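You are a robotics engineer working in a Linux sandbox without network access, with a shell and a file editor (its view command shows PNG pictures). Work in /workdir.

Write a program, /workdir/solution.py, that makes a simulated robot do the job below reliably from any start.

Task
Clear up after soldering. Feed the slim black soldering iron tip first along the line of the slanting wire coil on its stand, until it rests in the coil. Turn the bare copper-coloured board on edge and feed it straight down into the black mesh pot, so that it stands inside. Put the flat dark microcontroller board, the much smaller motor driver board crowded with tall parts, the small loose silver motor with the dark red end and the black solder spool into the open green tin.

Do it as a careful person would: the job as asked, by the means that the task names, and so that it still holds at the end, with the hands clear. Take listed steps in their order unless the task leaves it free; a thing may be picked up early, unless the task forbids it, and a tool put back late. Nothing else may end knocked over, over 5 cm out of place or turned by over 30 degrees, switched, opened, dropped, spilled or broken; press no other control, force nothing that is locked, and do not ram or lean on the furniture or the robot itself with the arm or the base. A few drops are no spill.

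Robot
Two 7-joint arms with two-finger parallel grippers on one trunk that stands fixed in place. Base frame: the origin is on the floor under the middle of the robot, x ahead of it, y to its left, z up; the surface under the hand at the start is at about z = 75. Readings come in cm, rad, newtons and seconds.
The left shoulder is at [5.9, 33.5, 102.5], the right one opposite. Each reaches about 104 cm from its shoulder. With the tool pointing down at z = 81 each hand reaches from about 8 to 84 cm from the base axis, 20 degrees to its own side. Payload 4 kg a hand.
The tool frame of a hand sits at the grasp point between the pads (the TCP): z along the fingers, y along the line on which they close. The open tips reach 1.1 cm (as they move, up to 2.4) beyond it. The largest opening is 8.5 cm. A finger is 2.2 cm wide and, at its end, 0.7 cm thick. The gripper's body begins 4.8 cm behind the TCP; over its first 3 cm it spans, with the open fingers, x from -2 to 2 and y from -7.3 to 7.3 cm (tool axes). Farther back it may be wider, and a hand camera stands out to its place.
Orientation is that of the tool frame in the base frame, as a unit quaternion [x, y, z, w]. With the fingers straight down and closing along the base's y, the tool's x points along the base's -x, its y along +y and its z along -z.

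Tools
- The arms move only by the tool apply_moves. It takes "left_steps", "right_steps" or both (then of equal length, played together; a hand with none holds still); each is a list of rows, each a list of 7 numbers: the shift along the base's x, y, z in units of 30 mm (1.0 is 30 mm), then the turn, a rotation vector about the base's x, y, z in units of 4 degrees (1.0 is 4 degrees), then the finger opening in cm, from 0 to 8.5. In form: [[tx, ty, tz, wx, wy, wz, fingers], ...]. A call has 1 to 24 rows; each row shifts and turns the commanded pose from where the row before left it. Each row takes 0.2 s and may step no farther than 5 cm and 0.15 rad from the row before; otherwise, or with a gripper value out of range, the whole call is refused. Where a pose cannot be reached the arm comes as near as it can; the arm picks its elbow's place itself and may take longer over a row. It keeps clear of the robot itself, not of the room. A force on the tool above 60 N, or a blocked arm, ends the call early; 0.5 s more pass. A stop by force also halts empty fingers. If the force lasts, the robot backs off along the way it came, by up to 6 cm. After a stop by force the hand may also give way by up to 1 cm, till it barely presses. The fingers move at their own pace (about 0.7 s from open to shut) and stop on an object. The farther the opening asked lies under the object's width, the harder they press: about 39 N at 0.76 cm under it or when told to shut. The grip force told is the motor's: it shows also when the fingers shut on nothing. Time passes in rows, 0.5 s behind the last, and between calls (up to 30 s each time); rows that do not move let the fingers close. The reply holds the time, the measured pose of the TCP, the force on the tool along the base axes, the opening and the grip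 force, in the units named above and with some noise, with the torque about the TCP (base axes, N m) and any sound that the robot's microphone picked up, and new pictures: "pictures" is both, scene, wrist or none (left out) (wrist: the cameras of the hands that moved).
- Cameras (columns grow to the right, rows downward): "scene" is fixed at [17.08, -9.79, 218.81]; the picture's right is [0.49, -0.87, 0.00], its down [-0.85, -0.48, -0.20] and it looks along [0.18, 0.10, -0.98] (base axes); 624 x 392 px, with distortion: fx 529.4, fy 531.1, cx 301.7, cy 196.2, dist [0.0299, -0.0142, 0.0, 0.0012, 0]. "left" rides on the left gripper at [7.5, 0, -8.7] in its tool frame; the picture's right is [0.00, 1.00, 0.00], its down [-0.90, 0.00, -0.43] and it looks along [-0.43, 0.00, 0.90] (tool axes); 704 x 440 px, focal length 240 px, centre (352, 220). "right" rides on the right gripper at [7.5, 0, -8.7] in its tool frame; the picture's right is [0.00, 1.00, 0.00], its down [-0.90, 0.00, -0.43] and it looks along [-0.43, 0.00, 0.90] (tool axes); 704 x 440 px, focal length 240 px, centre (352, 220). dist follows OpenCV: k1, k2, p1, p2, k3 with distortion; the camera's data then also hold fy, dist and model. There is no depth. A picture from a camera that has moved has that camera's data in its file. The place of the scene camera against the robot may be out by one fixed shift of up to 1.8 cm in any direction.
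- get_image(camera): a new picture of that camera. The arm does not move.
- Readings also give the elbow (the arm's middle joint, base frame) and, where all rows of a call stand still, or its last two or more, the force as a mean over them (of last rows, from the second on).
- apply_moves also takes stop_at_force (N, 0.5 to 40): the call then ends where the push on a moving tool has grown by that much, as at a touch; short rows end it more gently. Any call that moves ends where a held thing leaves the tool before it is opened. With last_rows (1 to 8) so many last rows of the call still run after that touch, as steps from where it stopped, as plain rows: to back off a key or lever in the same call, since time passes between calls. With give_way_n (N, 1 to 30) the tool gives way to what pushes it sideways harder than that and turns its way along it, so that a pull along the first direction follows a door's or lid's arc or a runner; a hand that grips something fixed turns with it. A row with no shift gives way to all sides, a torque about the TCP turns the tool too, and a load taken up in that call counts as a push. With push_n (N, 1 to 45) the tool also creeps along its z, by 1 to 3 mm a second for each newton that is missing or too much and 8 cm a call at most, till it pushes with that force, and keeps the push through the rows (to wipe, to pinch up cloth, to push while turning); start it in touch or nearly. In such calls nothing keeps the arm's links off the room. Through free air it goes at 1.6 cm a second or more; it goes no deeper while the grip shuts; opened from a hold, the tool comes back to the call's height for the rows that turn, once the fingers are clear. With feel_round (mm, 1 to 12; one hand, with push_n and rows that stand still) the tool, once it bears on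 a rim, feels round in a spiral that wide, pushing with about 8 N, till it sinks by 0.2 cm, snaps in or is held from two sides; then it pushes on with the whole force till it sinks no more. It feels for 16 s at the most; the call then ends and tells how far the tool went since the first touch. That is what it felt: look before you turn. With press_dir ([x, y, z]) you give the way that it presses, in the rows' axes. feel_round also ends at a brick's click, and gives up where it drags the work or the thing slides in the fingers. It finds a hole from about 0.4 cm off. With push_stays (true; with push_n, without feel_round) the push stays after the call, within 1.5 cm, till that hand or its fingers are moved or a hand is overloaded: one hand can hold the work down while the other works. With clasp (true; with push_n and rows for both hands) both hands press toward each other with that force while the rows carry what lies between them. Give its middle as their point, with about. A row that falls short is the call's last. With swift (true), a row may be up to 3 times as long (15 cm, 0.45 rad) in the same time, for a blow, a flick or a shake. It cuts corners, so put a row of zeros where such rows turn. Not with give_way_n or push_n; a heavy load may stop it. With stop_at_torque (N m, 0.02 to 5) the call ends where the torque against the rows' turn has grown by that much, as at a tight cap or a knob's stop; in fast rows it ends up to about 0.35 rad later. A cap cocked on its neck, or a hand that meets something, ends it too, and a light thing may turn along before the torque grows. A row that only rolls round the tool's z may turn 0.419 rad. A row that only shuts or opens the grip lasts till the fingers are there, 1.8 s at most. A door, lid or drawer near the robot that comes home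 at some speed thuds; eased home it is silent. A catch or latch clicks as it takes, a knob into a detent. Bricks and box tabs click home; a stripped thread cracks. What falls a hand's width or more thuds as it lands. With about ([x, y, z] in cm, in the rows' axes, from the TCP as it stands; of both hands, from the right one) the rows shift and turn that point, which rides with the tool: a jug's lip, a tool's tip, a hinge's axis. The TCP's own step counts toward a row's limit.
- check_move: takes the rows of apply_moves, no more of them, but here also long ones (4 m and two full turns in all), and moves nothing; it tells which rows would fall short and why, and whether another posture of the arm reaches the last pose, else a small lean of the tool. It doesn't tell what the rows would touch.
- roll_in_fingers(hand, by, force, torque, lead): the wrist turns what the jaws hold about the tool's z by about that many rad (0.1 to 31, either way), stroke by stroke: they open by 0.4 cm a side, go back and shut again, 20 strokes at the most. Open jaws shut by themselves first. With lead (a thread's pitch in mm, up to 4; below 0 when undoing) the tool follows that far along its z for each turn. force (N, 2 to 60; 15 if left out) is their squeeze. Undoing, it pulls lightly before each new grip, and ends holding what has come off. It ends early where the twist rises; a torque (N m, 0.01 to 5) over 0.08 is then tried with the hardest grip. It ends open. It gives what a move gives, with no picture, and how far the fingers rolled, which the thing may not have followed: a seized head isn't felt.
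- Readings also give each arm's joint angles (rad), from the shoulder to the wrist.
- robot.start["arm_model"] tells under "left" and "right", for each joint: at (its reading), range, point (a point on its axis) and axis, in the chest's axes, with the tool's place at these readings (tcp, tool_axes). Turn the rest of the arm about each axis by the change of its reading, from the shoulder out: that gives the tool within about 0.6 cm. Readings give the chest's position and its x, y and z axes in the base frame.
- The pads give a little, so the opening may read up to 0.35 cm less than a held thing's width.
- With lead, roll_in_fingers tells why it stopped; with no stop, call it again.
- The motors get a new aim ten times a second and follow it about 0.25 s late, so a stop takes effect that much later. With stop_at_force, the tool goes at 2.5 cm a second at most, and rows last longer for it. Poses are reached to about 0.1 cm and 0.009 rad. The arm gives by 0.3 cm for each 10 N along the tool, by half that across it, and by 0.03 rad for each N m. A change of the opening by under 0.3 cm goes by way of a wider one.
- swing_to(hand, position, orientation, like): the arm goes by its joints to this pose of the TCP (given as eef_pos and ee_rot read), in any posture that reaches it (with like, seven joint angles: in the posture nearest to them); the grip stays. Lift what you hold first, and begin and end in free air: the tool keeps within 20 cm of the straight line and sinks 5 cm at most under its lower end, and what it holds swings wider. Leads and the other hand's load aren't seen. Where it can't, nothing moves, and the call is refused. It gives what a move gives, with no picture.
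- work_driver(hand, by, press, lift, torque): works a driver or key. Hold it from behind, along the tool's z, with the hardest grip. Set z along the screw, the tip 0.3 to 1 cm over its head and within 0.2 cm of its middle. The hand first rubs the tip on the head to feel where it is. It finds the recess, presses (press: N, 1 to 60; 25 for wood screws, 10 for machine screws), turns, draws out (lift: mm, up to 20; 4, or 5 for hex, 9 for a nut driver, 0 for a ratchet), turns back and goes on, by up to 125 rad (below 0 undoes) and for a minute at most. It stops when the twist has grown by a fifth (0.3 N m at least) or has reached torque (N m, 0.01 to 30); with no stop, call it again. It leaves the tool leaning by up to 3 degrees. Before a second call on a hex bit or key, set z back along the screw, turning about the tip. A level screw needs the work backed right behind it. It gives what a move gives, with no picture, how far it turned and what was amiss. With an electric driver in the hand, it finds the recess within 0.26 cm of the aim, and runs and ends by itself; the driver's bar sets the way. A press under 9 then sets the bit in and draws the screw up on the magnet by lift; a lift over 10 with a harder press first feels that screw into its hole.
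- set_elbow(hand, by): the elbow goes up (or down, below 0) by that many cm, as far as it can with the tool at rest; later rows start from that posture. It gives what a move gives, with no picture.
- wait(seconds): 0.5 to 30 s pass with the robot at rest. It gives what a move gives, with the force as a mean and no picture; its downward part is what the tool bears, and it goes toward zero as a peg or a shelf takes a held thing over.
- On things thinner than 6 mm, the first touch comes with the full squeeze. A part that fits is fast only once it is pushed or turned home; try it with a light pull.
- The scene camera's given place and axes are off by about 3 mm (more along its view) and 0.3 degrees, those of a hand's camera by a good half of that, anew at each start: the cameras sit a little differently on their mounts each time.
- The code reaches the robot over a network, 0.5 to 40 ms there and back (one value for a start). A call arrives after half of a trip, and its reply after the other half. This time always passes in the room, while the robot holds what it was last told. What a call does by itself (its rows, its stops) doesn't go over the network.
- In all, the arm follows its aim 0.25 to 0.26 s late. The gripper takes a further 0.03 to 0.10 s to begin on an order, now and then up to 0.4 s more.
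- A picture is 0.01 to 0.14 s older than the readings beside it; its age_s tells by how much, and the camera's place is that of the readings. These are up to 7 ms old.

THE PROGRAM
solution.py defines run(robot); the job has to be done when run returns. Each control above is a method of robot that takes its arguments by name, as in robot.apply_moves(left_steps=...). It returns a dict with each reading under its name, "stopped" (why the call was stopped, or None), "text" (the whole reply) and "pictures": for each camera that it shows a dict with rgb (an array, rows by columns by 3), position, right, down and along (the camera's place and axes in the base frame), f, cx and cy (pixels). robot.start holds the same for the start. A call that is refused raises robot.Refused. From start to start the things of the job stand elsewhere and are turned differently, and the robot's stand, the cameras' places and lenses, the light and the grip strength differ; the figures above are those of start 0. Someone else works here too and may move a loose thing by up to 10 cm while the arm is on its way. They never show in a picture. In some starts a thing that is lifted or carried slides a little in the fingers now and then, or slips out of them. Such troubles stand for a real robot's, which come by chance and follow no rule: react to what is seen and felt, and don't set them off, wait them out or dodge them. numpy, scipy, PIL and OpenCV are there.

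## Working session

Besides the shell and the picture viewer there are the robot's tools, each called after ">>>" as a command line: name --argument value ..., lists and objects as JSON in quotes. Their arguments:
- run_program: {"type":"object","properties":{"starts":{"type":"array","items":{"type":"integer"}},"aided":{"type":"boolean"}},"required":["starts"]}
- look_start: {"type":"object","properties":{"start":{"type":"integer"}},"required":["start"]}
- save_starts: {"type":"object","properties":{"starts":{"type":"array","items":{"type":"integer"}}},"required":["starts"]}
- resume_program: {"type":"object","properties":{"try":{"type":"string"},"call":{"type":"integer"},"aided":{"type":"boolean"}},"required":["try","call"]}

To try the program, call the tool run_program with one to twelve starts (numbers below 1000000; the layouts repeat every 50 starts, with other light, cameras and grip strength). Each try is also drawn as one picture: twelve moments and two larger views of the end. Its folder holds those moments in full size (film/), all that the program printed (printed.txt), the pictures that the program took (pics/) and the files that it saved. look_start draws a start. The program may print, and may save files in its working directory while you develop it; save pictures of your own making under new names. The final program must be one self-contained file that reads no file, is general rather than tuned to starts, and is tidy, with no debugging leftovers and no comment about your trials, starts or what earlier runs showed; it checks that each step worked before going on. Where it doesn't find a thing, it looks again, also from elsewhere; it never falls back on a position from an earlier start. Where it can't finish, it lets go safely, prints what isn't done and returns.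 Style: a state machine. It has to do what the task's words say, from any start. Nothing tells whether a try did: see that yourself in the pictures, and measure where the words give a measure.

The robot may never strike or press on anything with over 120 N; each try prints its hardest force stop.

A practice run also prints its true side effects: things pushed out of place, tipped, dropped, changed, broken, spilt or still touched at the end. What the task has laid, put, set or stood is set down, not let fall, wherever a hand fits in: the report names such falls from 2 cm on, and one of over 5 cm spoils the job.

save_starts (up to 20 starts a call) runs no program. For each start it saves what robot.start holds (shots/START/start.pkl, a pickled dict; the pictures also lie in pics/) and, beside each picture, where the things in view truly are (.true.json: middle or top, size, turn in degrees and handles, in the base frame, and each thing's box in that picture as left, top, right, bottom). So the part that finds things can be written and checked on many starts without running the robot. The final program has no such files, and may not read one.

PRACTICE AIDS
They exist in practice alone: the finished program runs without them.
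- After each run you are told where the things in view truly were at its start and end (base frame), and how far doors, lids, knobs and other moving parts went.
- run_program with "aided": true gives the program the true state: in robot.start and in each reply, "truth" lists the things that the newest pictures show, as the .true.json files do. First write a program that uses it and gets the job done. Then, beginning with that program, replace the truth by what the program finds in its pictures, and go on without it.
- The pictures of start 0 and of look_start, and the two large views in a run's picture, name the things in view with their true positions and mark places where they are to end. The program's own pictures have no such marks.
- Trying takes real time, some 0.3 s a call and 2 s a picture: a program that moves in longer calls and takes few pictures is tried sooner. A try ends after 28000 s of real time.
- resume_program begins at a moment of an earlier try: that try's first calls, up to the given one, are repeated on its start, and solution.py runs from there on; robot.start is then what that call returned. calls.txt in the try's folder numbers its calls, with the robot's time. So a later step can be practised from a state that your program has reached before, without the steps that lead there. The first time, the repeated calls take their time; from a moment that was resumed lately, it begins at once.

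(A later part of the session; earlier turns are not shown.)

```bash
        """Goes to the goal of the first option to which there is a clear way, and returns that option."""
        for option in itertools.islice(options, 6):
            route = self.world.route(hand, goal_of(option))
            if route:
                hand.move(*route)
                return option
        raise Trouble(f'no clear way for the {hand.side} hand')

    def park(self, hand):
        if hand.pose.gap(hand.home)[0] > 2:
            self.travel(hand, hand.home)

    def begin(self, hand):
        """Gives the bench to one hand."""
        self.park(self.right if hand is self.left else self.left)
        self.hand = hand

    def nearer_hand(self, point):
        return self.left if point[1] > -12 else self.right

    def look_at(self, hand, point, distance, azimuth):
        self.first_reached(hand, self.world.look_poses(hand, point, distance, azimuth))
        return hand.look()

    def inspect(self, hand, match, azimuths=None):
        """Close pictures of the place where a thing should be."""
        rise, distance = {'tin': (2, 25), 'pot': (9.8, 18), 'iron': (0, 22)}.get(match.model.name, (1, 20))
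        point = np.array([*match.pose.p[:2], BENCH + rise])
        return [self.look_at(hand, point, distance, azimuth) for azimuth in azimuths or [hand.azimuth(hand.pose)]]

    def scan(self, hand, stops):
        """Pictures from high above, where nothing is in the way."""
        views = []
        for x, y, z, pitch in stops:
            R = pointing_down(0, pitch)
            pose = Pose(np.array([x, y, z], float) - R @ CAMERA.p, R)
            if views:
                hand.move(pose)
            else:
                self.travel(hand, pose)
            views.append(hand.look())
        return views

    def scan_bench(self):
        views = {}
        for hand in self.hands:
            self.begin(hand)
            views[hand] = self.scan(hand, [(x, y * hand.sign, z, pitch) for x, z, pitch, ys in SURVEY_ROWS for y in ys])
        return views

    def verify(self, name, evidence, hand=None):
        """Goes through the likely places of a thing, and looks closely at each until it is found."""
        for candidate in self.world.candidates(name, evidence, 4):
            looker = hand or self.nearer_hand(candidate.pose.p)
            self.begin(looker)
            if any(self.world.look_poses(looker, candidate.pose.p, 20, 0)):
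                match = self.world.spot(name, self.inspect(looker, candidate, (-35, 35)), candidate.pose.p, 3)
                if match and match.sure:
                    self.world.things[name] = match
                    return True
        return False

    def seek(self, name, around, hand):
        """Looks for a thing that isn't where it was: round that place, then over the whole bench."""
        x, y = np.clip(around[0], 48, 62), np.clip(around[1] * hand.sign, -4, 42) * hand.sign
        self.begin(hand)
        views = self.scan(hand, [(x - 4, y - 8, 116, 12), (x - 4, y + 8, 116, 12), (x + 2, y, 117, 20)])
        area = (*np.maximum(around[:2] - 25, WORK_AREA[:2]), *np.minimum(around[:2] + 25, WORK_AREA[2:]))
        if not self.verify(name, Evidence(views, area, 6), hand if hand.load else None):
            self.seek_everywhere(name)

    def seek_everywhere(self, name):
        if any(hand.load for hand in self.hands):
            raise Trouble(f'the {name} is not where it was')
        if not self.verify(name, Evidence(sum(self.scan_bench().values(), []), WORK_AREA, 6)):
            self.setbacks[self.step] += 2
            raise Trouble(f'the {name} is not to be found')

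    def follow(self, hand, name, views):
        """Finds a thing again in new pictures; tells how far it is from where it was thought to be."""
        around = self.world.things[name].pose.p
        for radius in (2.5, 14):
            match = self.world.spot(name, views, around, radius)
            if match and match.sure:
                return self.world.update(match)
        self.withdraw(hand, 4)
        self.seek(name, around, hand)
        self.begin(hand)
        return np.inf

    def locate(self, hand, name, azimuths=None):
        """Looks closely at a thing until it is found where it was expected."""
        for _ in range(4):
            if self.follow(hand, name, self.inspect(hand, self.world.things[name], azimuths)) < 1.5:
                return
        raise Trouble(f'the {name} is not to be pinned down')

    def in_place(self, name, view):
        """Whether a thing still shows where it was, if only in part."""
        match = self.world.things[name]
        x, y, z = match.pose.p
        half = match.model.radius + 2
        again = Evidence([view], (x - half, y - half, x + half, y + half), 12).polish(match.model, x, y, match.pose.yaw, z)
        turned = np.radians(wrap(again.pose.yaw - match.pose.yaw)) * match.model.radius if match.model.period else 0
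        return again.score > 0.8 * match.model.sure and np.hypot(again.pose.gap(match.pose)[0], turned) < 0.45

    def coil_shift(self, view):
        """How far the coil stands from where it is thought to be, or None if it doesn't show there."""
        coil = coil_pose(self.world.things['stand'].pose, 1.69, -2.42, 0)
        sight = Sight(view, coil.p)
        shift, score = sight.shift(COIL_MARKS, sight.facing(coil))
        return shift if score > 0.2 and np.linalg.norm(shift) < 0.7 else None

    def iron_rests(self):
        """Looks whether the iron's handle stands out of the coil."""
        self.begin(self.left)
        for azimuth in (10, -40, 60):
            views = self.inspect(self.left, self.world.things['stand'], [azimuth])
            match = self.world.spot('stand', views, self.world.things['stand'].pose.p, 12)
            if match and match.sure:
                self.world.update(match)
            seated = self.world.seated_iron()
            sight = Sight(views[0], seated.pose.p)
            if sight.shift(HANDLE_MARKS, sight.facing(seated.pose))[1] > 0.45:
                self.world.things['iron'] = seated
                return True
        return False

    def board_lean(self):
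        """Looks into the pot; tells how far the board leans in it, or None if it isn't there."""
        self.begin(self.right)
        views = self.inspect(self.right, self.world.things['pot'], (-50, 10, 60))
        self.follow(self.right, 'pot', views)
        pot = self.world.things['pot'].pose
        sights = [Sight(view, pot.p + 4 * UP) for view in views]

        def score(v):
            return np.mean([sight.score(SHADED_BOARD_MARKS, leaning_board(pot, 20 * v[0], v[1])) for sight in sights])

        best, top = climb(score, np.array(max(itertools.product(np.arange(0, 18, 0.75), np.arange(-2.7, 2.7, 0.6)), key=score)), 0.2)
        return float(np.degrees(np.arccos(leaning_board(pot, 20 * best[0], best[1]).R[2, 1]))) if top > 0.2 else None

    def lie_in_tin(self, hand, names):
        """Looks into the tin; tells which of these things show in it."""
        self.begin(hand)
        views = self.inspect(hand, self.world.things['tin'])
        before = self.world.things['tin'].pose
        if self.follow(hand, 'tin', views) > 1.5:
            moved = self.world.things['tin'].pose @ before.inverse()
            self.world.things |= {name: replace(self.world.things[name], pose=moved @ self.world.things[name].pose) for name in names}
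            views = self.inspect(hand, self.world.things['tin'])
        shown = set()
        for name in names:
            place = self.world.things[name].pose.p
            match = self.world.spot(name, views, place, 3.5)
            if match and match.sure and self.world.in_tin(match.pose.p):
                self.world.update(match)
                shown.add(name)
            elif self.world.covered(place, views):
                shown.add(name)
        return shown

    # ------------------------------------------------------------ picking up and setting down

    def approach(self, hand, name, options):
        """Brings the hand just before a thing, for the best of the grasps that `options` yields; returns that grasp."""
        def hover(grasp):
            hand.aim = grasp.opening
            return (self.world.things[name].pose @ grasp.tool).back(HOVER)

        self.begin(hand)
        for _ in range(5):
            grasp = self.first_reached(hand, options(), hover)
            if self.follow(hand, name, [hand.look()]) > 0.8:
                continue
            tool = self.world.things[name].pose @ grasp.tool
            if not hand.can_follow([tool]):
                self.world.failed += [(hand, tool)] * 4
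                continue
            hand.move(tool.back(4.5))
            if self.follow(hand, name, [hand.look()]) < 0.8:
                return grasp
        raise Trouble(f'the {name} does not stay put')

    def pick(self, hand, name, options, height):
        """Takes a thing and lifts it by this height."""
        grasp = self.approach(hand, name, options)
        match = self.world.things[name]
        tool = match.pose @ grasp.tool
        self.world.failed.append((hand, tool))
        hand.settle(tool.back(4.5))
        blocked = hand.creep(tool.back(0.7), step=0.5, guard=3.0)
        if not blocked:
            hand.settle(tool.back(0.7))
            hand.creep(tool.back(-0.4 if name == 'board' else 0), step=0.1, guard=2.0)
        if blocked or hand.pose.p[2] > tool.p[2] + 0.45:
            raise Trouble(f'the fingers met something beside the {name}')
        hand.fingers(grasp.width - 1.3)
        if abs(hand.width - grasp.width + 0.05) > 0.5:
            hand.fingers(grasp.opening)
            raise Trouble(f'the fingers missed the {name}')
        self.world.failed.pop()
        tool = hand.pose
        held = tool @ grasp.tool.inverse()
        offset = match.pose.p - held.p
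        held = standing(*(held.p + offset - tool.R[:, 1] * (offset @ tool.R[:, 1]))[:2], held.yaw, match.pose.p[2])
        hand.load = Load(match.model, tool.inverse() @ held, hand.width)
        del self.world.things[name]
        hand.glide(self.world.lift(self.world.obstacles(), tool, hand.load, height), step=1.0)

    def set_down(self, hand, place):
        """Lowers the load onto a place from above it, lets go and draws back."""
        load = hand.load
        tool = place @ load.pose.inverse()
        hand.settle(tool.shifted((hand.pose.p[2] - tool.p[2]) * UP))
        if not hand.creep(tool.shifted(1.0 * UP), step=0.5, guard=2.5):
            hand.creep(tool.shifted((BENCH - 0.6 - place.p[2]) * UP), step=0.15, guard=2.0)
        if hand.pose.p[2] > tool.p[2] + 1.5:
            raise Trouble(f'the {load.model.name} met something on its way down')
        hand.let_go(RELEASE)
        self.world.things[load.model.name] = Match(load.model, place, 1.0)
        self.withdraw(hand, HOVER)

    def withdraw(self, hand, distance):
        """Takes the hand out from among the things, along the fingers or straight up."""
        obstacles, tool = self.world.obstacles(), hand.pose
        ways = [-tool.R[:, 2], UP]
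        rooms = [sum(min(obstacles.room(tool.shifted(way * d), hand.width, hand.load), 1) for d in np.linspace(0.5, distance, 10))
                 - 5 * np.isinf(hand.strain(tool.shifted(way * distance))) for way in ways]
        hand.glide(tool.shifted(ways[int(rooms[1] > rooms[0] + 0.3)] * distance), step=1.5)

    @staticmethod
    def above(hand, place):
        return (place @ hand.load.pose.inverse()).shifted((CARRY - place.p[2]) * UP)

    def put_down(self, hand, places):
        """Sets the load on the first of these places on the bench that can be reached."""
        self.begin(hand)
        self.set_down(hand, self.first_reached(hand, places, lambda place: self.above(hand, place)))

    def lower_and_leave(self, hand):
        """Lowers the load just as it is held until it bears on something, and lets go of it."""
        hand.creep(hand.pose.shifted((BENCH - 0.5 - lowest_point(hand.pose, hand.width, hand.load)) * UP), step=0.3, guard=2.0)
        self.lost = Match(hand.load.model, hand.pose @ hand.load.pose, 0.0)
        hand.let_go(1.2)
        self.withdraw(hand, HOVER)

    # ------------------------------------------------------------ ways to do each step

    def ways(self, name, hands):
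        """The ways to take a thing on to its goal, as (cost, (hand, grasp)), the best first."""
        world, match, judged = self.world, self.world.things[name], {}

        def onward(way):
            hand, grasp = way
            load = load_of(match, grasp)
            if name == 'iron':
                return min(world.feed_cost(hand, load, roll) for roll in (0, 15, -15))
            if name == 'board':
                return 0.0 if grasp.width < 6 else np.inf
            kind = hand.side, round(grasp.width, 1), *np.round(grasp.tool.R[2], 2)
            if kind not in judged:
                judged[kind] = next(world.tin_places(hand, load), None)
            return max(judged[kind][0] - 2.5, 0.0) if judged[kind] else np.inf

        hands = [hand for hand in hands if name in PARTS or hand is self.left]
        return cheapest_first(itertools.islice(world.picks(hands, match, world.obstacles(without=[name])), 60), onward)

    def take(self, hand, name, height):
        self.pick(hand, name, lambda: (grasp for _, (_, grasp) in self.ways(name, [hand])), height)

    def handy_places(self, hand, load, near):
        """Places on the bench from which the left hand takes the load again with ease."""
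        name = load.model.name
        obstacles = self.world.obstacles(without=[name])

        def handy(place):
            picks = self.world.picks([self.left], Match(load.model, place, 1.0), obstacles)
            return any(name != 'board' or grasp.width < 6 for _, (_, grasp) in itertools.takewhile(lambda way: way[0] < 1.5, picks))

        return filter(handy, itertools.islice(self.world.bench_places(hand, load, near), 100))

    def aside_ways(self, name, hands):
        """The ways to take a thing to a handy place, as (hand, grasp), the best first."""
        match = self.world.things[name]
        picks = itertools.islice(self.world.picks(hands, match, self.world.obstacles(without=[name])), 5)
        return (way for _, way in picks if any(self.handy_places(way[0], load_of(match, way[1]), match.pose.p)))

    def shut_in_by_iron(self):
        """A thing that could hardly be taken once the iron's handle stands out over it."""
        for name in STEPS[1:]:
            match = self.world.things.get(name)
            if match and name not in self.set_aside | self.done and match.pose.gap(self.world.things['stand'].pose)[0] < 16:
                later = self.world.obstacles(without=STEPS, extra=[self.world.seated_iron()])
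                costs = [next(self.world.picks(self.hands, match, obstacles), (np.inf,))[0]
                         for obstacles in (self.world.obstacles(without=[name]), later)]
                if costs[1] > max(costs[0] + 1.5, 3.0):
                    return name
        return None

    def calibrate(self, hand, point):
        self.begin(hand)
        views = [self.look_at(hand, point, distance, azimuth - 20 * hand.sign)
                 for distance, azimuth in ((27, -70), (20, -20), (27, 30), (20, 90))]
        mount, matched = calibrate(views, point)
        if matched > 30:
            hand.mount = mount

    # ------------------------------------------------------------ states

    def survey(self):
        """Finds the things and the clutter round them, and how the cameras sit."""
        for hand in self.hands:
            hand.aim = 0.3
            hand.move(hand.pose.shifted(max(0, hand.home.p[2] - hand.pose.p[2]) * UP), hand.home)
        views = self.scan_bench()
        for hand in self.hands:
            hand.bench_colour = bench_colour(views[hand])
            for view in views[hand]:
                view.correct(hand.mount, hand.bench_colour)
        everything = sum(views.values(), [])
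        evidence = Evidence(everything, WORK_AREA, 6)
        self.world = World()
        names = ('tin', 'pot', 'stand', 'board', 'iron', 'motor', 'spool', 'controller', 'driver')
        for name in names:
            self.world.things |= {name: match for match in self.world.candidates(name, evidence, 3)[:1]}
        self.world.map_clutter(everything, evidence)
        for hand, name in ((self.right, 'board'), (self.left, 'stand')):
            if name in self.world.things:
                self.calibrate(hand, self.world.things[name].pose.p)
                for view in views[hand]:
                    view.correct(hand.mount, hand.bench_colour)
        evidence = Evidence(everything, WORK_AREA, 6)
        for name in names:
            match = self.world.things.get(name)
            if match:
                match = self.world.things[name] = evidence.polish(match.model, *match.pose.p[:2], match.pose.yaw, BENCH, thorough=True)
            if not (match and match.sure or self.verify(name, evidence)):
                self.world.things.pop(name, None)
        return self.choose

    def choose(self):
        """Takes up the first step that is still open, or what has to be moved for it."""
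        things = self.world.things
        waiting = [s for s in STEPS if s not in self.done and self.setbacks[s] < TRIES]
        if not waiting:
            return self.review
        self.step = self.subject = waiting[0]
        for name in (self.step, GOALS[self.step]):
            if name not in things:
                self.seek_everywhere(name)
        if self.step == 'iron':
            self.subject = self.shut_in_by_iron()
            if self.subject:
                return self.move_aside
        for name in waiting if self.step in PARTS else waiting[:1]:
            way = next(self.ways(name, self.hands), None) if name in things else None
            if way and way[0] < 6 + self.setbacks[self.step]:
                self.step, self.subject, self.hand = name, name, way[1][0]
                return {'iron': self.take_iron, 'board': self.take_board}.get(name, self.take_part)
        match = things[self.step]
        if self.step in PARTS and self.world.in_tin(match.pose.p):
            self.done.add(self.step)
            return self.choose
        neighbours = sorted((n for n in waiting[1:] if n in things and things[n].pose.gap(match.pose)[0] < 13),
                            key=lambda n: things[n].pose.gap(match.pose)[0])
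        for name in (self.step, *neighbours):
            if name not in self.set_aside and any(self.aside_ways(name, self.hands)):
                self.subject = name
                return self.move_aside
        self.set_aside.clear()
        self.world.failed.clear()
        raise Trouble('no grasp has room')

    def move_aside(self):
        """Puts a thing on a bare place of the bench, to clear the way or to pass it across."""
        name = self.subject
        self.set_aside.add(name)
        hand = next(self.aside_ways(name, self.hands), (None,))[0]
        if hand:
            self.pick(hand, name, lambda: (grasp for _, grasp in self.aside_ways(name, [hand])), CARRY - BENCH)
            self.put_down(hand, self.handy_places(hand, hand.load, (hand.pose @ hand.load.pose).p))
            self.locate(hand, name)
        return self.choose

    def take_iron(self):
        self.begin(self.left)
        self.locate(self.left, 'stand', (-60, 0, 60))
        self.take(self.left, 'iron', 3.0)
        return self.aim_iron

    def aim_iron(self):
        """Brings the tip before the coil's mouth, and makes sure that both are where they are thought to be."""
        hand = self.left
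        for _ in range(4):
            stand = self.world.things['stand']
            rolls = by_cost((self.world.feed_cost(hand, hand.load, roll), roll) for roll in (0, 15, -15, 30, -30))

            def tool(roll, back=1.5):
                iron = coil_pose(stand.pose, *BEFORE_COIL, roll=roll)
                return iron.shifted(-back * iron.R[:, 0]) @ hand.load.pose.inverse()

            self.roll = self.first_reached(hand, (roll for _, roll in rolls), tool)
            hand.creep(tool(self.roll, 0), step=0.4, guard=3.0)
            shift = self.coil_shift(hand.look())
            if shift is not None:
                across = stand.pose.R[:, 1]
                self.world.things['stand'] = replace(stand, pose=stand.pose.shifted(across * (shift @ across)))
                return self.feed_iron
            hand.glide(tool(self.roll))
            self.locate(hand, 'stand', (45, 110))
        raise Trouble('the coil does not show before the tip')

    def feed_iron(self):
        """Feeds the iron into the coil, which its handle fills closely.

        Held a little flatter than the coil, the tip draws the light stand into line and the lower side of the
        shoulder enters first. Then the iron is straightened and goes down to its seat.
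        """
        hand, stand = self.left, self.world.things['stand']

        def go(*keys, side=0.0, step=0.3, guard=4.0):
            tools = [coil_pose(stand.pose, *key, side, self.roll) @ hand.load.pose.inverse() for key in keys]
            return hand.creep(*tools, step=step, guard=guard)

        def where():
            """How far the shoulder is ahead of, beside and above the coil's mouth."""
            return (stand.pose.local((hand.pose @ hand.load.pose).apply(SHOULDER)) - COIL_MOUTH) * (-1, 1, 1)

        def draw_out(*keys):
            ahead, side, rise = where()
            go((ahead - 0.75 * max(0.4 - rise, 0), max(rise, 0.4), 2.2), side=side)
            go(*keys)

        entered = not go(BEFORE_COIL, (-1.4, 2.0, 2), (-0.85, 1.2, 9))
        for side in (0, 0.15, -0.15, 0) if entered else ():
            go((0.55, 0.1, 9), (1.15, -0.8, 9), side=side, step=0.12, guard=3.0)
            ahead, _, rise = where()
            go((ahead - 0.07, rise + 0.1, 9), (ahead - 0.07, rise + 0.1, 2.2), (ahead + 0.75 * (rise + 3.2), -3.2, 2.2),
               side=side, step=0.15, guard=3.0)
            ahead, side, rise = where()
            if rise < -1.7:
                drift = stand.pose.R @ (SEATED[0] - ahead + 0.75 * (SEATED[1] - rise), side, 0)
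                self.world.things['stand'] = replace(stand, pose=stand.pose.shifted(drift))
                if self.coil_shift(hand.look()) is not None:
                    return self.leave_iron
                break
            draw_out((-2.25, 1.2, 9), (-0.85, 1.2, 9))
        ahead = where()[0] + 0.75 * where()[2]
        draw_out((ahead - 0.9, 1.2, 2.2), (ahead - 3.4, 4.5, 2.2))
        raise Trouble('the iron does not go into the coil')

    def leave_iron(self):
        hand = self.left
        hand.let_go(1.2)
        self.world.things['iron'] = self.world.seated_iron()
        hand.glide(hand.pose.back(7))
        if not self.iron_rests():
            raise Dropped(self.world.things.pop('iron'))
        self.done.add('iron')
        return self.choose

    def take_board(self):
        self.take(self.left, 'board', 3.0)
        return self.hand_over

    def hand_over(self):
        """Passes the board to the right hand, which takes it by its faces and so can stand it on edge."""
        left, right, model = self.left, self.right, self.left.load.model
        right.aim = 2.0
        giver, _ = self.first_reached(right, self.world.meetings(left, right, OVERLAP), lambda poses: poses[1].back(14))
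        self.travel(left, giver)
        left.load, score = Sight(left.look(), (left.pose @ left.load.pose).p).in_grip(left.pose, left.load, model.marks)
        if score < 0.5 * model.sure:
            raise Trouble('the board does not show between the fingers')
        board = left.pose @ left.load.pose
        taker = taking_pose(board, np.sign(board.R[2, 1]), OVERLAP)
        right.move(taker.back(3))
        right.settle(taker.back(3))
        if right.creep(taker, step=0.5, guard=3.0):
            raise Trouble('the right hand met the board')
        right.settle(taker)
        right.fingers(0)
        if right.width < 0.08:
            right.fingers(2.0)
            raise Trouble('the right hand missed the board')
        right.load = Load(model, right.pose.inverse() @ board, right.width)
        left.let_go(1.5)
        left.glide(left.pose.back(6), step=1.5)
        return self.feed_board

    def feed_board(self):
        """Feeds the board down into the pot, and leaves it close to the wall, where it stands too steeply to slide."""
        hand = self.right
        self.begin(hand)
        for _ in range(4):
            way = self.first_reached(hand, self.world.pot_ways(hand), lambda w: pot_poses(self.world.things['pot'].pose, hand.load, *w)[0])
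            if self.follow(hand, 'pot', [hand.look()]) < 0.8:
                break
        else:
            raise Trouble('the pot does not stay put')
        over, inside, footed, tipped = pot_poses(self.world.things['pot'].pose, hand.load, *way)
        hand.settle(over.back(-0.5))
        if not hand.creep(inside, step=0.5, guard=2.0):
            hand.settle(inside)
            hand.creep(footed, footed.shifted(-2.0 * UP), step=0.15, guard=2.0)
        if hand.pose.p[2] > footed.p[2] + 0.6:
            hand.glide(Pose(over.p, hand.pose.R), step=0.8)
            raise Trouble('the board met something on its way into the pot')
        hand.let_go(0.64)
        hand.glide(tipped, step=0.25)
        hand.glide(tipped.back(1.2), step=0.3)
        hand.glide(tipped.back(2.5), tipped.back(2.5).shifted(5 * UP))
        return self.check_board

    def check_board(self):
        lean = self.board_lean()
        if lean is None:
            raise Dropped(Match(models_of('board')[0], self.world.things['pot'].pose, 0.0))
        if lean < 35:
            self.done.add('board')
        else:
            print('The board has slid down in the pot, out of the reach of the fingers.')
            self.setbacks['board'] = TRIES
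        return self.choose

    def take_part(self):
        self.take(self.hand, self.subject, CARRY - BENCH)
        return self.place_part

    def place_part(self):
        hand = self.hand
        for _ in range(4):
            _, place = self.first_reached(hand, self.world.tin_places(hand, hand.load), lambda found: self.above(hand, found[1]))
            if self.in_place('tin', hand.look()):
                self.set_down(hand, place)
                return self.check_part
            self.locate(hand, 'tin')
        raise Trouble('the tin does not stay put')

    def check_part(self):
        if not self.lie_in_tin(self.hand, [self.subject]):
            raise Dropped(self.world.things.pop(self.subject))
        self.done.add(self.subject)
        return self.choose

    def recover(self):
        """Draws the hands back and puts down what they hold, so that a step can begin anew."""
        for hand in sorted(self.hands, key=lambda hand: bool(hand.load)):
            if lowest_point(hand.pose, hand.width, hand.load) < CARRY - 0.5 or not hand.load and hand.pose.p[2] < BENCH + 20:
                self.withdraw(hand, 6)
        for hand in self.hands:
            if hand.load and hand.load.width < 1:
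                return self.feed_board
            if hand.load:
                self.put_down(hand, self.world.bench_places(hand, hand.load, hand.pose.p))
        return self.find_lost if self.lost else self.survey if self.step == 'survey' else self.choose

    def find_lost(self):
        """Looks for what has left the fingers, first in its goal if it was close to that."""
        name, place = self.lost.model.name, self.lost.pose.p
        goal = self.world.things.get(GOALS[name])
        self.lost = None
        self.set_aside.discard(name)
        if goal and np.linalg.norm((goal.pose.p - place)[:2]) < 8:
            if name == 'iron' and self.iron_rests():
                self.done.add(name)
                return self.choose
            if name == 'board' and self.board_lean() is not None:
                return self.check_board
        self.seek(name, place, self.hand)
        return self.choose

    def review(self):
        """Looks once more at all that has been done, and takes up again what doesn't hold."""
        self.reviews += 1
        parts = [name for name in PARTS if name in self.done]
        undone = set(parts) - self.lie_in_tin(self.left, parts) if parts else set()
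        if 'iron' in self.done and not self.iron_rests():
            undone.add('iron')
        for name in undone:
            self.done.remove(name)
            del self.world.things[name]
        return self.choose if undone and self.reviews < 3 else self.finish

    def finish(self):
        for hand in self.hands:
            try:
                if hand.load:
                    self.lower_and_leave(hand)
                self.park(hand)
            except (Trouble, self.robot.Refused) as trouble:
                print(trouble)
        left_over = [step for step in STEPS if step not in self.done]
        print('Not done: ' + ', '.join(left_over) if left_over else 'All done.')


def run(robot):
    Job(robot).run()
EOF
python3 - <<'EOF'
from tools.ed import *
sub('e_world.py',"""        best = int(rooms[1] > rooms[0] + 0.2)
        return tool.shifted(ways[best] * height), rooms[best]""","""        return tool.shifted(ways[int(rooms[1] > rooms[0] + 0.2)] * height)""")
sub('e_world.py','''    def tin_place(self, hand, load):
        """The best free place in the tin for a load, as (cost, pose), or None."""''','''    def tin_places(self, hand, load):
        """The free places in the tin for a load, as (cost, pose), the best first."""''')
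sub('e_world.py',"return next(cheapest_first(by_cost(options), lambda place: self.place_cost(hand, load, place, obstacles)), None)","return cheapest_first(by_cost(options), lambda place: self.place_cost(hand, load, place, obstacles))")
sub('e_world.py',"""

def hand_over_poses(""",'''
    def meetings(self, giver, taker, overlap):
        """Both hands' poses for passing the board, the best first."""
        obstacles, options = self.obstacles(), []
        for spot, z, swing in itertools.product(self.free_spots[::2], BENCH + np.array([6.5, 9, 12, 16]), (0, 20, -20)):
            give, take = hand_over_poses(np.array([*spot, z]), swing, giver.load, overlap)
            strain = giver.strain(give) + giver.strain(give.back(6)) + taker.strain(take) + taker.strain(take.back(7))
            options.append(((z - BENCH) / 3 + abs(swing) / 40 + give.gap(giver.pose)[0] / 30 + strain, (give, take)))
        return ((give, take) for _, (give, take) in by_cost(options)
                if lowest_point(give, 6.5, giver.load) > BENCH + 1.5
                and min(obstacles.room(give.back(d), 6.5, giver.load) for d in (0, 6)) > 2.5
                and min(obstacles.room(take.back(d), 2.0) for d in (0, 7)) > 2.5)

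    def pot_ways(self, hand):
        """The ways to stand the board in the pot, as (azimuth, side), the best first."""
        obstacles, options = self.obstacles(without=['pot']), []
        for way in itertools.product(range(-120, 151, 15), (1, -1)):
            poses = pot_poses(self.things['pot'].pose, hand.load, *way)
            room = min(obstacles.room(pose, 0.8) for pose in poses)
            options.append((abs(way[0]) / 90 + sum(map(hand.strain, poses)) / 2 + float(crowding(room - 0.5)), way))
        return (way for _, way in by_cost(options))


def hand_over_poses(''')
sub('b2_shapes.py',"TIP_LENGTH = 2.7\n","")
# ---- tracing
sub('z_dev.py',"survey move_aside take_iron feed_iron check_iron take_board hand_over feed_board check_board take_part place_part check_part recover final_check finish","survey move_aside take_iron aim_iron feed_iron leave_iron take_board hand_over feed_board check_board take_part place_part check_part recover find_lost review finish")
sub('z_dev.py',"after(Job,'in_place',lambda r,j,h,n,v:","""after(Sight,'shift',lambda r,s,m,p: print(f'   [{spy.n}] shift',{3:'coil',4:'handle'}[len(m)],r[0][:2].round(2),round(r[1],2)))
    after(Job,'board_lean',lambda r,j: print(f'   [{spy.n}] lean',r))
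    after(World,'covered',lambda r,*a: print(f'   [{spy.n}] covered',r))
    after(Job,'in_place',lambda r,j,n,v:""")
sub('z_dev.py',"""        if 'clock' in rep: s.last=rep
""","""        if 'clock' in rep: s.last=rep
        for h in s.job.hands if s.job and 'left_eef_pos' in rep else ():
            t=h.load and [x for x in rep.get('truth') or [] if x['name']==TR[h.load.model.name] and 'centre' in x]
            if not h.load: s.held.pop(h.side,None)
            if t:
                tool=Pose(np.array(rep[h.side+'_eef_pos']),Rotation.from_quat(rep[h.side+'_ee_rot']).as_matrix()); P=tool@h.load.pose; t=t[0]
                d=(t['centre']-P.apply([0,0,h.load.model.size[2]/2]))@tool.R
                a=t.get('tilt',0)-np.degrees(np.arccos(min(1,abs(P.R[2,0 if h.load.model.name=='iron' else 2])))); a=a if t.get('tilt',0)<=90 else 0
                o=s.held.get(h.side)
                if o is None or np.linalg.norm(o[0]-d)>0.22 or abs(o[1]-a)>3: print(f'   [{s.n}] HELD {h.load.model.name} off',d.round(2),round(a,1),'w',rep[h.side+'_grip_width'],'z',round(P.p[2],1)); s.held[h.side]=d,a
""")
sub('z_dev.py',"s.log=[]; s.snaps={};","s.log=[]; s.snaps={}; s.held={};")
sub('z_dev.py',"done=set(j.done),","done=set(j.done),roll=j.roll,lost=pm(j.lost),")
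sub('z_dev.py',"j.done=s['done'];","j.roll=s.get('roll',0); l=s.get('lost'); j.lost=l and Match(MODELS[l[0]],Pose(l[1],l[2]),0); j.done=s['done'];")
EOF
./build.sh; cat > /tmp/t.py <<'EOF'
import sys; sys.path.insert(0,'/workdir')
from tools.eye import *
for r,ii in (('015_start0',(67,68,69,70,119,120,121,122)),('015_start2',(47,48,49,50,111,112))):
    L=log(r)
    for i in ii:
        s=L[i]; v=view(s,L); st=standing(*tpose(s['truth'],'stand')); c=coil_pose(st,1.69,-2.42,0); S=Sight(v,c.p); a,b=S.shift(COIL_MARKS,S.facing(c))
        c=coil_pose(st,*SEATED); a2,b2=S.shift(HANDLE_MARKS,S.facing(c))
        print(r,i,s['tag'],'coil',a[:2],round(b,2),'handle',a2[:2],round(b2,2),s['truth'][TR['iron']]['centre'])
L=log('015_start0'); s=L[132]; v=view(s,L); pot=standing(56.5,-43.3,0); S=Sight(v,pot.p+4*UP)
sc=lambda v:S.score(SHADED_BOARD_MARKS,leaning_board(pot,20*v[0],v[1]))
t0=time.time(); b,top=climb(sc,np.array(max(itertools.product(np.arange(0,18,0.75),np.arange(-2.7,2.7,0.6)),key=sc)),0.2); print(b,top,np.degrees(np.arccos(leaning_board(pot,20*b[0],b[1]).R[2,1])),time.time()-t0)
EOF
python3 /tmp/t.py
```

```text
015_start0 67 feed_iron coil [-0.    0.27] 0.76 handle [ 1.03 -5.63] 0.84 [56.9, -13.5, 86.9]
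015_start0 68 feed_iron coil [0.   0.08] 0.63 handle [ 0.1  -0.62] 0.56 [56.9, -11.4, 83.7]
015_start0 69 feed_iron coil [-0.01  0.87] 0.52 handle [-0.94 -0.65] 0.07 [54.7, -10.4, 84.7]
015_start0 70 feed_iron coil [-0.14  0.32] 0.21 handle [ 1.22 -0.63] 0.53 [57.3, -8.7, 85.2]
015_start0 119 feed_iron coil [0.02 0.18] 0.77 handle [ 0.6  -2.75] 0.38 [56.9, -13.6, 86.9]
015_start0 120 feed_iron coil [-0.09  0.77] 0.58 handle [-0.04 -4.52] 0.1 [57.0, -9.6, 81.2]
015_start0 121 check_iron coil [-0.08 -0.13] 0.61 handle [ 0.1  -0.49] 0.73 [57.1, -9.7, 81.1]
015_start0 122 check_iron coil [0.28 0.44] 0.75 handle [0.15 0.23] 0.95 [57.1, -9.7, 81.1]
015_start2 47 feed_iron coil [-0.2   0.39] 0.75 handle [-0.2  -5.97] 0.84 [57.1, -13.6, 86.9]
015_start2 48 feed_iron coil [-0.09  0.77] 0.52 handle [ 0.   -2.02] 0.58 [57.1, -11.3, 83.7]
015_start2 49 feed_iron coil [0.14 0.53] 0.53 handle [-0.52  0.06] 0.08 [54.5, -10.3, 84.9]
015_start2 50 feed_iron coil [-0.14  0.62] 0.16 handle [0.79 0.21] 0.44 [57.4, -8.7, 85.4]
015_start2 111 take_iron coil [-0.8 -0.8] 0.02 handle [-0.8 -0.8] 0.02 [42.0, -14.0, 75.6]
015_start2 112 take_iron coil [-0.8 -0.8] 0.02 handle [-0.8 -0.8] 0.02 [42.0, -14.0, 75.6]
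[12.67 -2.39] 0.9625735282897949 51.19729104497288 0.1372380256652832
```

```bash
cd /workdir; ls; wc -l src/*; cat build.sh; cat src/a_head.py src/b_models.py
```

```text
build.sh
dev
pics
prog.py
runs
shots
solution.py
src
start0
tools
v
   114 src/a_head.py
   169 src/b2_shapes.py
   173 src/b_models.py
   395 src/c_vision.py
   148 src/d_arm.py
   306 src/e_world.py
   648 src/f_job.py
    94 src/z_dev.py
  2047 total
#!/bin/bash
cd /workdir/src
cat a_head.py b_models.py b2_shapes.py c_vision.py d_arm.py e_world.py f_job.py > ../prog.py
if [ "$1" = final ]; then cp ../prog.py ../solution.py; else cat ../prog.py z_dev.py > ../solution.py; fi
cd .. && python3 -c "import solution"
"""Clears the bench after soldering.

The iron is fed into the coil of its stand, the copper board is stood in the mesh pot, and the
controller, the driver board, the motor and the spool are set into the tin. Everything is found
with the two hand cameras. Lengths are in cm, in the base frame; angles are in degrees unless
a name says otherwise.
"""
import functools
import heapq
import itertools
from dataclasses import dataclass, field, replace

import cv2
import numpy as np
from scipy import ndimage
from scipy.optimize import least_squares, minimize
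from scipy.spatial import cKDTree
from scipy.spatial.transform import Rotation

BENCH = 75.0                                    # height of the bench top
WORK_AREA = (28.0, -68.0, 92.0, 68.0)           # x0, y0, x1, y1 of all that the hands can reach
UP = np.array([0.0, 0.0, 1.0])


# ---------------------------------------------------------------- geometry

def unit(v):
    v = np.asarray(v, float)
    return v / np.linalg.norm(v)


def wrap(angle, period=360.0):
    return (angle + period / 2) % period - period / 2


def turn(axis, angle):
    """Rotation matrix for a turn about an axis."""
    return cv2.Rodrigues(unit(axis) * np.radians(angle))[0]


def heading(angle):
    return np.array([np.cos(np.radians(angle)), np.sin(np.radians(angle)), 0.0])


def bearing(v):
    return float(np.degrees(np.arctan2(v[1], v[0])))


def ramp(x, low, high):
    return np.minimum(np.maximum((x - low) / (high - low), 0), 1)


def cheapest_first(options, surcharge):
    """Yields (cost, option) by rising cost, and works out the dear part of a cost only where it matters.

    The options come as (cost, option), by rising cost; those with no finite cost are left out.
    """
    judged = []
    for count, (cost, option) in enumerate(options):
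        while judged and judged[0][0] <= cost:
            yield heapq.heappop(judged)[::2]
        if np.isfinite(cost):
            heapq.heappush(judged, (cost + surcharge(option), count, option))
    yield from (entry[::2] for entry in sorted(judged) if np.isfinite(entry[0]))


def by_cost(options):
    return sorted((option for option in options if np.isfinite(option[0])), key=lambda option: option[0])


@dataclass(frozen=True)
class Pose:
    p: np.ndarray
    R: np.ndarray = field(default_factory=lambda: np.eye(3))

    def __matmul__(self, other):
        return Pose(self.p + self.R @ other.p, self.R @ other.R)

    def inverse(self):
        return Pose(-self.R.T @ self.p, self.R.T)

    def apply(self, points):
        return np.asarray(points, float) @ self.R.T + self.p

    def local(self, points):
        return (np.asarray(points, float) - self.p) @ self.R

    def shifted(self, by):
        return Pose(self.p + by, self.R)

    def back(self, distance):
        """The pose drawn back along its own z."""
        return self.shifted(-distance * self.R[:, 2])

    def gap(self, other):
        """Distance and angle to another pose."""
        angle = np.arccos(min(1.0, max(-1.0, (np.sum(self.R * other.R) - 1) / 2)))
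        return float(np.linalg.norm(self.p - other.p)), float(np.degrees(angle))

    @property
    def yaw(self):
        return bearing(self.R[:, 0])


def standing(x, y, yaw, z=BENCH):
    """Pose of a thing that rests on a level surface."""
    return Pose(np.array([x, y, z], float), turn(UP, yaw))


def pointing_down(azimuth, pitch=0.0, roll=0.0):
    """Tool axes with the camera side toward `azimuth`; a positive pitch tips the fingers that way."""
    level = np.column_stack([heading(azimuth), heading(azimuth - 90), -UP])
    return level @ turn([0, 1, 0], pitch) @ turn([1, 0, 0], roll)


# ---------------------------------------------------------------- what the things look like

@dataclass(frozen=True)
class Mark:
    """Points, at one height in a thing's own frame, where a cue is expected (or ruled out)."""
    cue: str
    z: float
    points: np.ndarray
    weight: float = 1.0
    normals: np.ndarray = None                  # directions across an edge, in rad
    absent: bool = False


def segment(a, b, spacing=0.12):
    count = max(2, int(np.linalg.norm(np.subtract(b, a)) / spacing))
    return np.linspace(a, b, count)


def edges(z, lines, weight=1.0, absent=False):
    parts = [segment(a, b) for a, b in lines]
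    normals = [np.full(len(p), np.arctan2(*(p[-1] - p[0])[::-1]) + np.pi / 2) for p in parts]
    return Mark('edge', z, np.vstack(parts), weight, np.concatenate(normals), absent)


def outline(x, y, corner=0.0):
    """The sides of a rectangle with these half sizes."""
    a, b = x - corner, y - corner
    return [((-a, y), (a, y)), ((-a, -y), (a, -y)), ((x, -b), (x, b)), ((-x, -b), (-x, b))]


def circle(radius, spacing=0.12):
    angles = np.linspace(0, 2 * np.pi, max(6, int(2 * np.pi * radius / spacing)), endpoint=False)
    return radius * np.column_stack([np.cos(angles), np.sin(angles)])


def rings(z, radii, weight=1.0):
    points = np.vstack([circle(r) for r in radii])
    return Mark('edge', z, points, weight, np.arctan2(points[:, 1], points[:, 0]))


def patch(cue, z, boxes, weight=1.0, absent=False):
    """A cue that fills boxes given as (x0, x1, y0, y1)."""
    points = []
    for x0, x1, y0, y1 in boxes:
        spacing = max(0.12, np.sqrt((x1 - x0) * (y1 - y0) / 600))
        xs, ys = (np.linspace(a, b, max(1, round((b - a) / spacing)) + 1) for a, b in ((x0, x1), (y0, y1)))
        points += itertools.product(xs, ys)
    return Mark(cue, z, np.array(points), weight, absent=absent)


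def stroke(cue, z, lines, weight=1.0, absent=False):
    return Mark(cue, z, np.vstack([segment(a, b) for a, b in lines]), weight, absent=absent)


def border(cue, z, x, y, weight=1.0, absent=False):
    return stroke(cue, z, outline(x, y), weight, absent)


def hoop(cue, z, radii, weight=1.0, absent=False):
    return Mark(cue, z, np.vstack([circle(r) for r in radii]), weight, absent=absent)


@dataclass(frozen=True, eq=False)
class Model:
    """A thing in one of its resting positions; its frame is under its middle, on the surface."""
    name: str
    size: tuple
    marks: tuple
    period: float                               # turn after which it looks the same; 0 if round
    sure: float                                 # score from which a match counts
    round: bool = False

    @property
    def radius(self):
        return max(np.linalg.norm(m.points, axis=1).max() for m in self.marks)


COIL_SLANT = 55.0
COIL_AXIS = np.array([np.cos(np.radians(COIL_SLANT)), 0.0, np.sin(np.radians(COIL_SLANT))])
COIL_SEAT = np.array([-1.89, 0.0, 1.2])         # where the tip comes to rest, in the stand's frame
COIL_LENGTH = 5.7
COIL_MOUTH = COIL_SEAT + COIL_LENGTH * COIL_AXIS


def coil_slice(z, half):
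    x = COIL_SEAT[0] + (z - COIL_SEAT[2]) / np.tan(np.radians(COIL_SLANT))
    return patch('brass', z, [(x - half, x + half, -half, half)], 0.6)


MODELS = [
    Model('tin', (17.0, 13.0, 5.0), (
        edges(5.0, outline(8.4, 6.4, 0.8)),
        patch('green', 3.5, [(-8, 8, -6, 6)]),
        border('green', 5.0, 8.0, 6.0),
        border('green', 5.0, 9.1, 7.1, absent=True)), 180, 0.55),
    Model('board', (5.0, 6.6, 0.16), (
        edges(0.16, outline(2.5, 3.3)),
        patch('copper', 0.16, [(-2.3, 2.3, -3.1, 3.1)]),
        border('copper', 0.16, 2.3, 3.1),
        border('copper', 0.16, 2.9, 3.7, 2, absent=True)), 180, 0.6),
    Model('pot', (8.0, 8.0, 9.8), (
        rings(9.8, (3.72, 4.0), 3),
        rings(0.3, (3.75, 3.95)),
        hoop('coloured', 9.8, (3.86,), 2, absent=True)), 0, 0.33, round=True),
    Model('stand', (6.0, 3.0, 6.4), (
        edges(0.3, outline(3.0, 1.5)),
        coil_slice(2.05, 0.4), coil_slice(3.5, 0.5), coil_slice(5.0, 0.6),
        border('brass', 3.5, 3.4, 2.2, 2, absent=True)), 360, 0.55),
    Model('iron', (12.5, 1.3, 1.3), (
        edges(0.65, [((-5.8, 0.6), (-0.5, 0.66)), ((0.8, 0.52), (3.3, 0.52))], 0.7),
        edges(0.65, [((-5.8, -0.6), (-0.5, -0.66)), ((0.8, -0.52), (3.3, -0.52))], 0.7),
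        edges(0.65, [((3.8, y), (6.0, y / 3)) for y in (-0.2, 0.2)]),
        edges(0.65, [((3.55, -0.5), (3.55, 0.5))], 0.5),
        edges(0.65, [((-6.25, -0.3), (-6.25, 0.3))], 0.3),
        stroke('white', 0.65, [((3.7, 0), (6.0, 0))], 0.7),
        stroke('dark', 0.65, [((-1.0, y), (3.3, y)) for y in (-0.36, 0.36)], 0.7),
        edges(0.65, [((4.0, y), (6.0, y)) for y in (-0.65, 0.65)], absent=True),
        edges(0.65, [((6.6, y), (7.6, y)) for y in (-0.2, 0.2)], absent=True),
        edges(0.65, [((-7.6, y), (-6.7, y)) for y in (-0.6, -0.2, 0.2, 0.6)], absent=True),
        edges(0.65, [((-6.0, y), (6.0, y)) for y in (-1.4, 1.4)], absent=True),
        stroke('white', 0.65, [((6.6, 0), (7.6, 0))], absent=True),
        stroke('busy', 0.65, [((4.2, y), (6.0, y)) for y in (-0.65, 0.65)], 2, absent=True),
        stroke('coloured', 0.65, [((-6.0, 0), (6.0, 0))], 2, absent=True)), 360, 0.4),
    Model('controller', (5.6, 6.9, 1.4), (
        edges(0.3, outline(2.8, 3.45)),
        patch('blue', 0.3, [(-2.5, 2.5, -3.3, 2.9)]),
        border('blue', 0.3, 3.3, 3.95, 2, absent=True),
        patch('brass', 1.05, [(-2.7, -2.55, -1.1, 3.1)], 0.4),
        patch('brass', 1.05, [(2.55, 2.7, -1.1, 3.1)], 0.4),
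        patch('white', 0.65, [(-1.25, -0.45, -1.55, -1.25), (-0.2, 1.0, -2.15, -1.85),
                             (-1.5, -1.0, -3.3, -2.8)], 0.4)), 360, 0.36),
    Model('driver', (4.4, 2.4, 2.7), (
        patch('busy', 1.5, [(-1.6, 1.7, -0.8, 0.8)]),
        stroke('brass', 1.5, [((-1.85, 0.6), (-1.25, 0.0))]),
        stroke('brass', 2.05, [((-1.3, 0.0), (0.1, 0.85))]),
        stroke('brass', 2.4, [((0.7, 0.5), (1.1, 0.25)), ((1.2, -0.7), (1.4, -0.9))], 0.7),
        stroke('white', 2.4, [((-0.3, -0.55), (1.4, 0.0)), ((0.3, 0.2), (0.55, -0.25))]),
        stroke('white', 1.5, [((1.6, -0.1), (2.0, -0.1))], 0.5),
        patch('red', 0.65, [(-0.9, -0.3, 0.25, 0.6)], 0.7),
        patch('blue', 0.3, [(-1.1, 0.0, -1.1, -0.75), (0.0, 1.5, 0.9, 1.15)]),
        edges(0.3, [((-1.2, y), (1.5, y)) for y in (-1.2, 1.2)], 0.5),
        border('busy', 1.5, 2.9, 1.9, 2, absent=True),
        border('copper', 1.5, 2.9, 1.9, 3, absent=True),
        stroke('white', 2.05, [((-1.3, 0.0), (0.0, 0.8))], absent=True),
        stroke('brass', 2.4, [((-0.1, -0.5), (0.9, -0.2))], absent=True)), 360, 0.46),
    Model('motor', (2.4, 2.8, 2.4), (
        edges(1.5, [((-1.22, -1.3), (-1.22, 1.3)), ((1.22, -1.3), (1.22, 1.3))]),
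        patch('white', 2.05, [(-1.1, 1.1, -0.9, 1.25)]),
        patch('red', 2.05, [(-1.1, 1.1, -1.45, -1.1)], 0.7),
        patch('white', 1.5, [(-0.1, 0.1, 1.6, 2.2)], 0.3),
        patch('white', 1.5, [(-1.9, -1.6, -1.5, 1.5), (1.6, 1.9, -1.5, 1.5), (-1.2, 1.2, -2.0, -1.5)],
              2, absent=True)), 360, 0.46),
    Model('spool', (4.4, 4.4, 3.4), (
        rings(2.05, (2.17,)),
        rings(2.05, (1.62,)),
        hoop('brass', 2.05, (0.12, 0.3), 0.7),
        hoop('dark', 2.05, (1.2, 1.9), 1.5),
        hoop('brass', 2.05, (1.2, 1.9), 2, absent=True)), 0, 0.55, round=True),
]


# Marks for things that don't lie level. The coil's are in the frame of the iron that rests in it.
COIL_MARKS = (patch('brass', 0.6, [(0.7, 3.3, -0.65, 0.65)]),
              stroke('brass', 0.6, [((0.5, y), (3.5, y)) for y in (-1.1, 1.1)], 2, absent=True),
              stroke('brass', 0.6, [((0.0, -0.6), (0.0, 0.6))], 2, absent=True))
HANDLE_MARKS = (edges(0.6, [((-5.6, 0.62), (-0.2, 0.64))]),
                edges(0.6, [((-5.6, -0.62), (-0.2, -0.64))]),
                edges(0.6, [((-6.25, -0.3), (-6.25, 0.3))], 0.3),
                edges(0.6, [((-5.6, y), (-0.2, y)) for y in (-1.4, 1.4)], absent=True))
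SHADED_BOARD_MARKS = (patch('coloured', 0.08, [(-2.3, 2.3, -3.1, 3.1)]),
                      border('coloured', 0.08, 2.2, 3.0),
                      border('coloured', 0.08, 3.0, 4.1, 2, absent=True))
```

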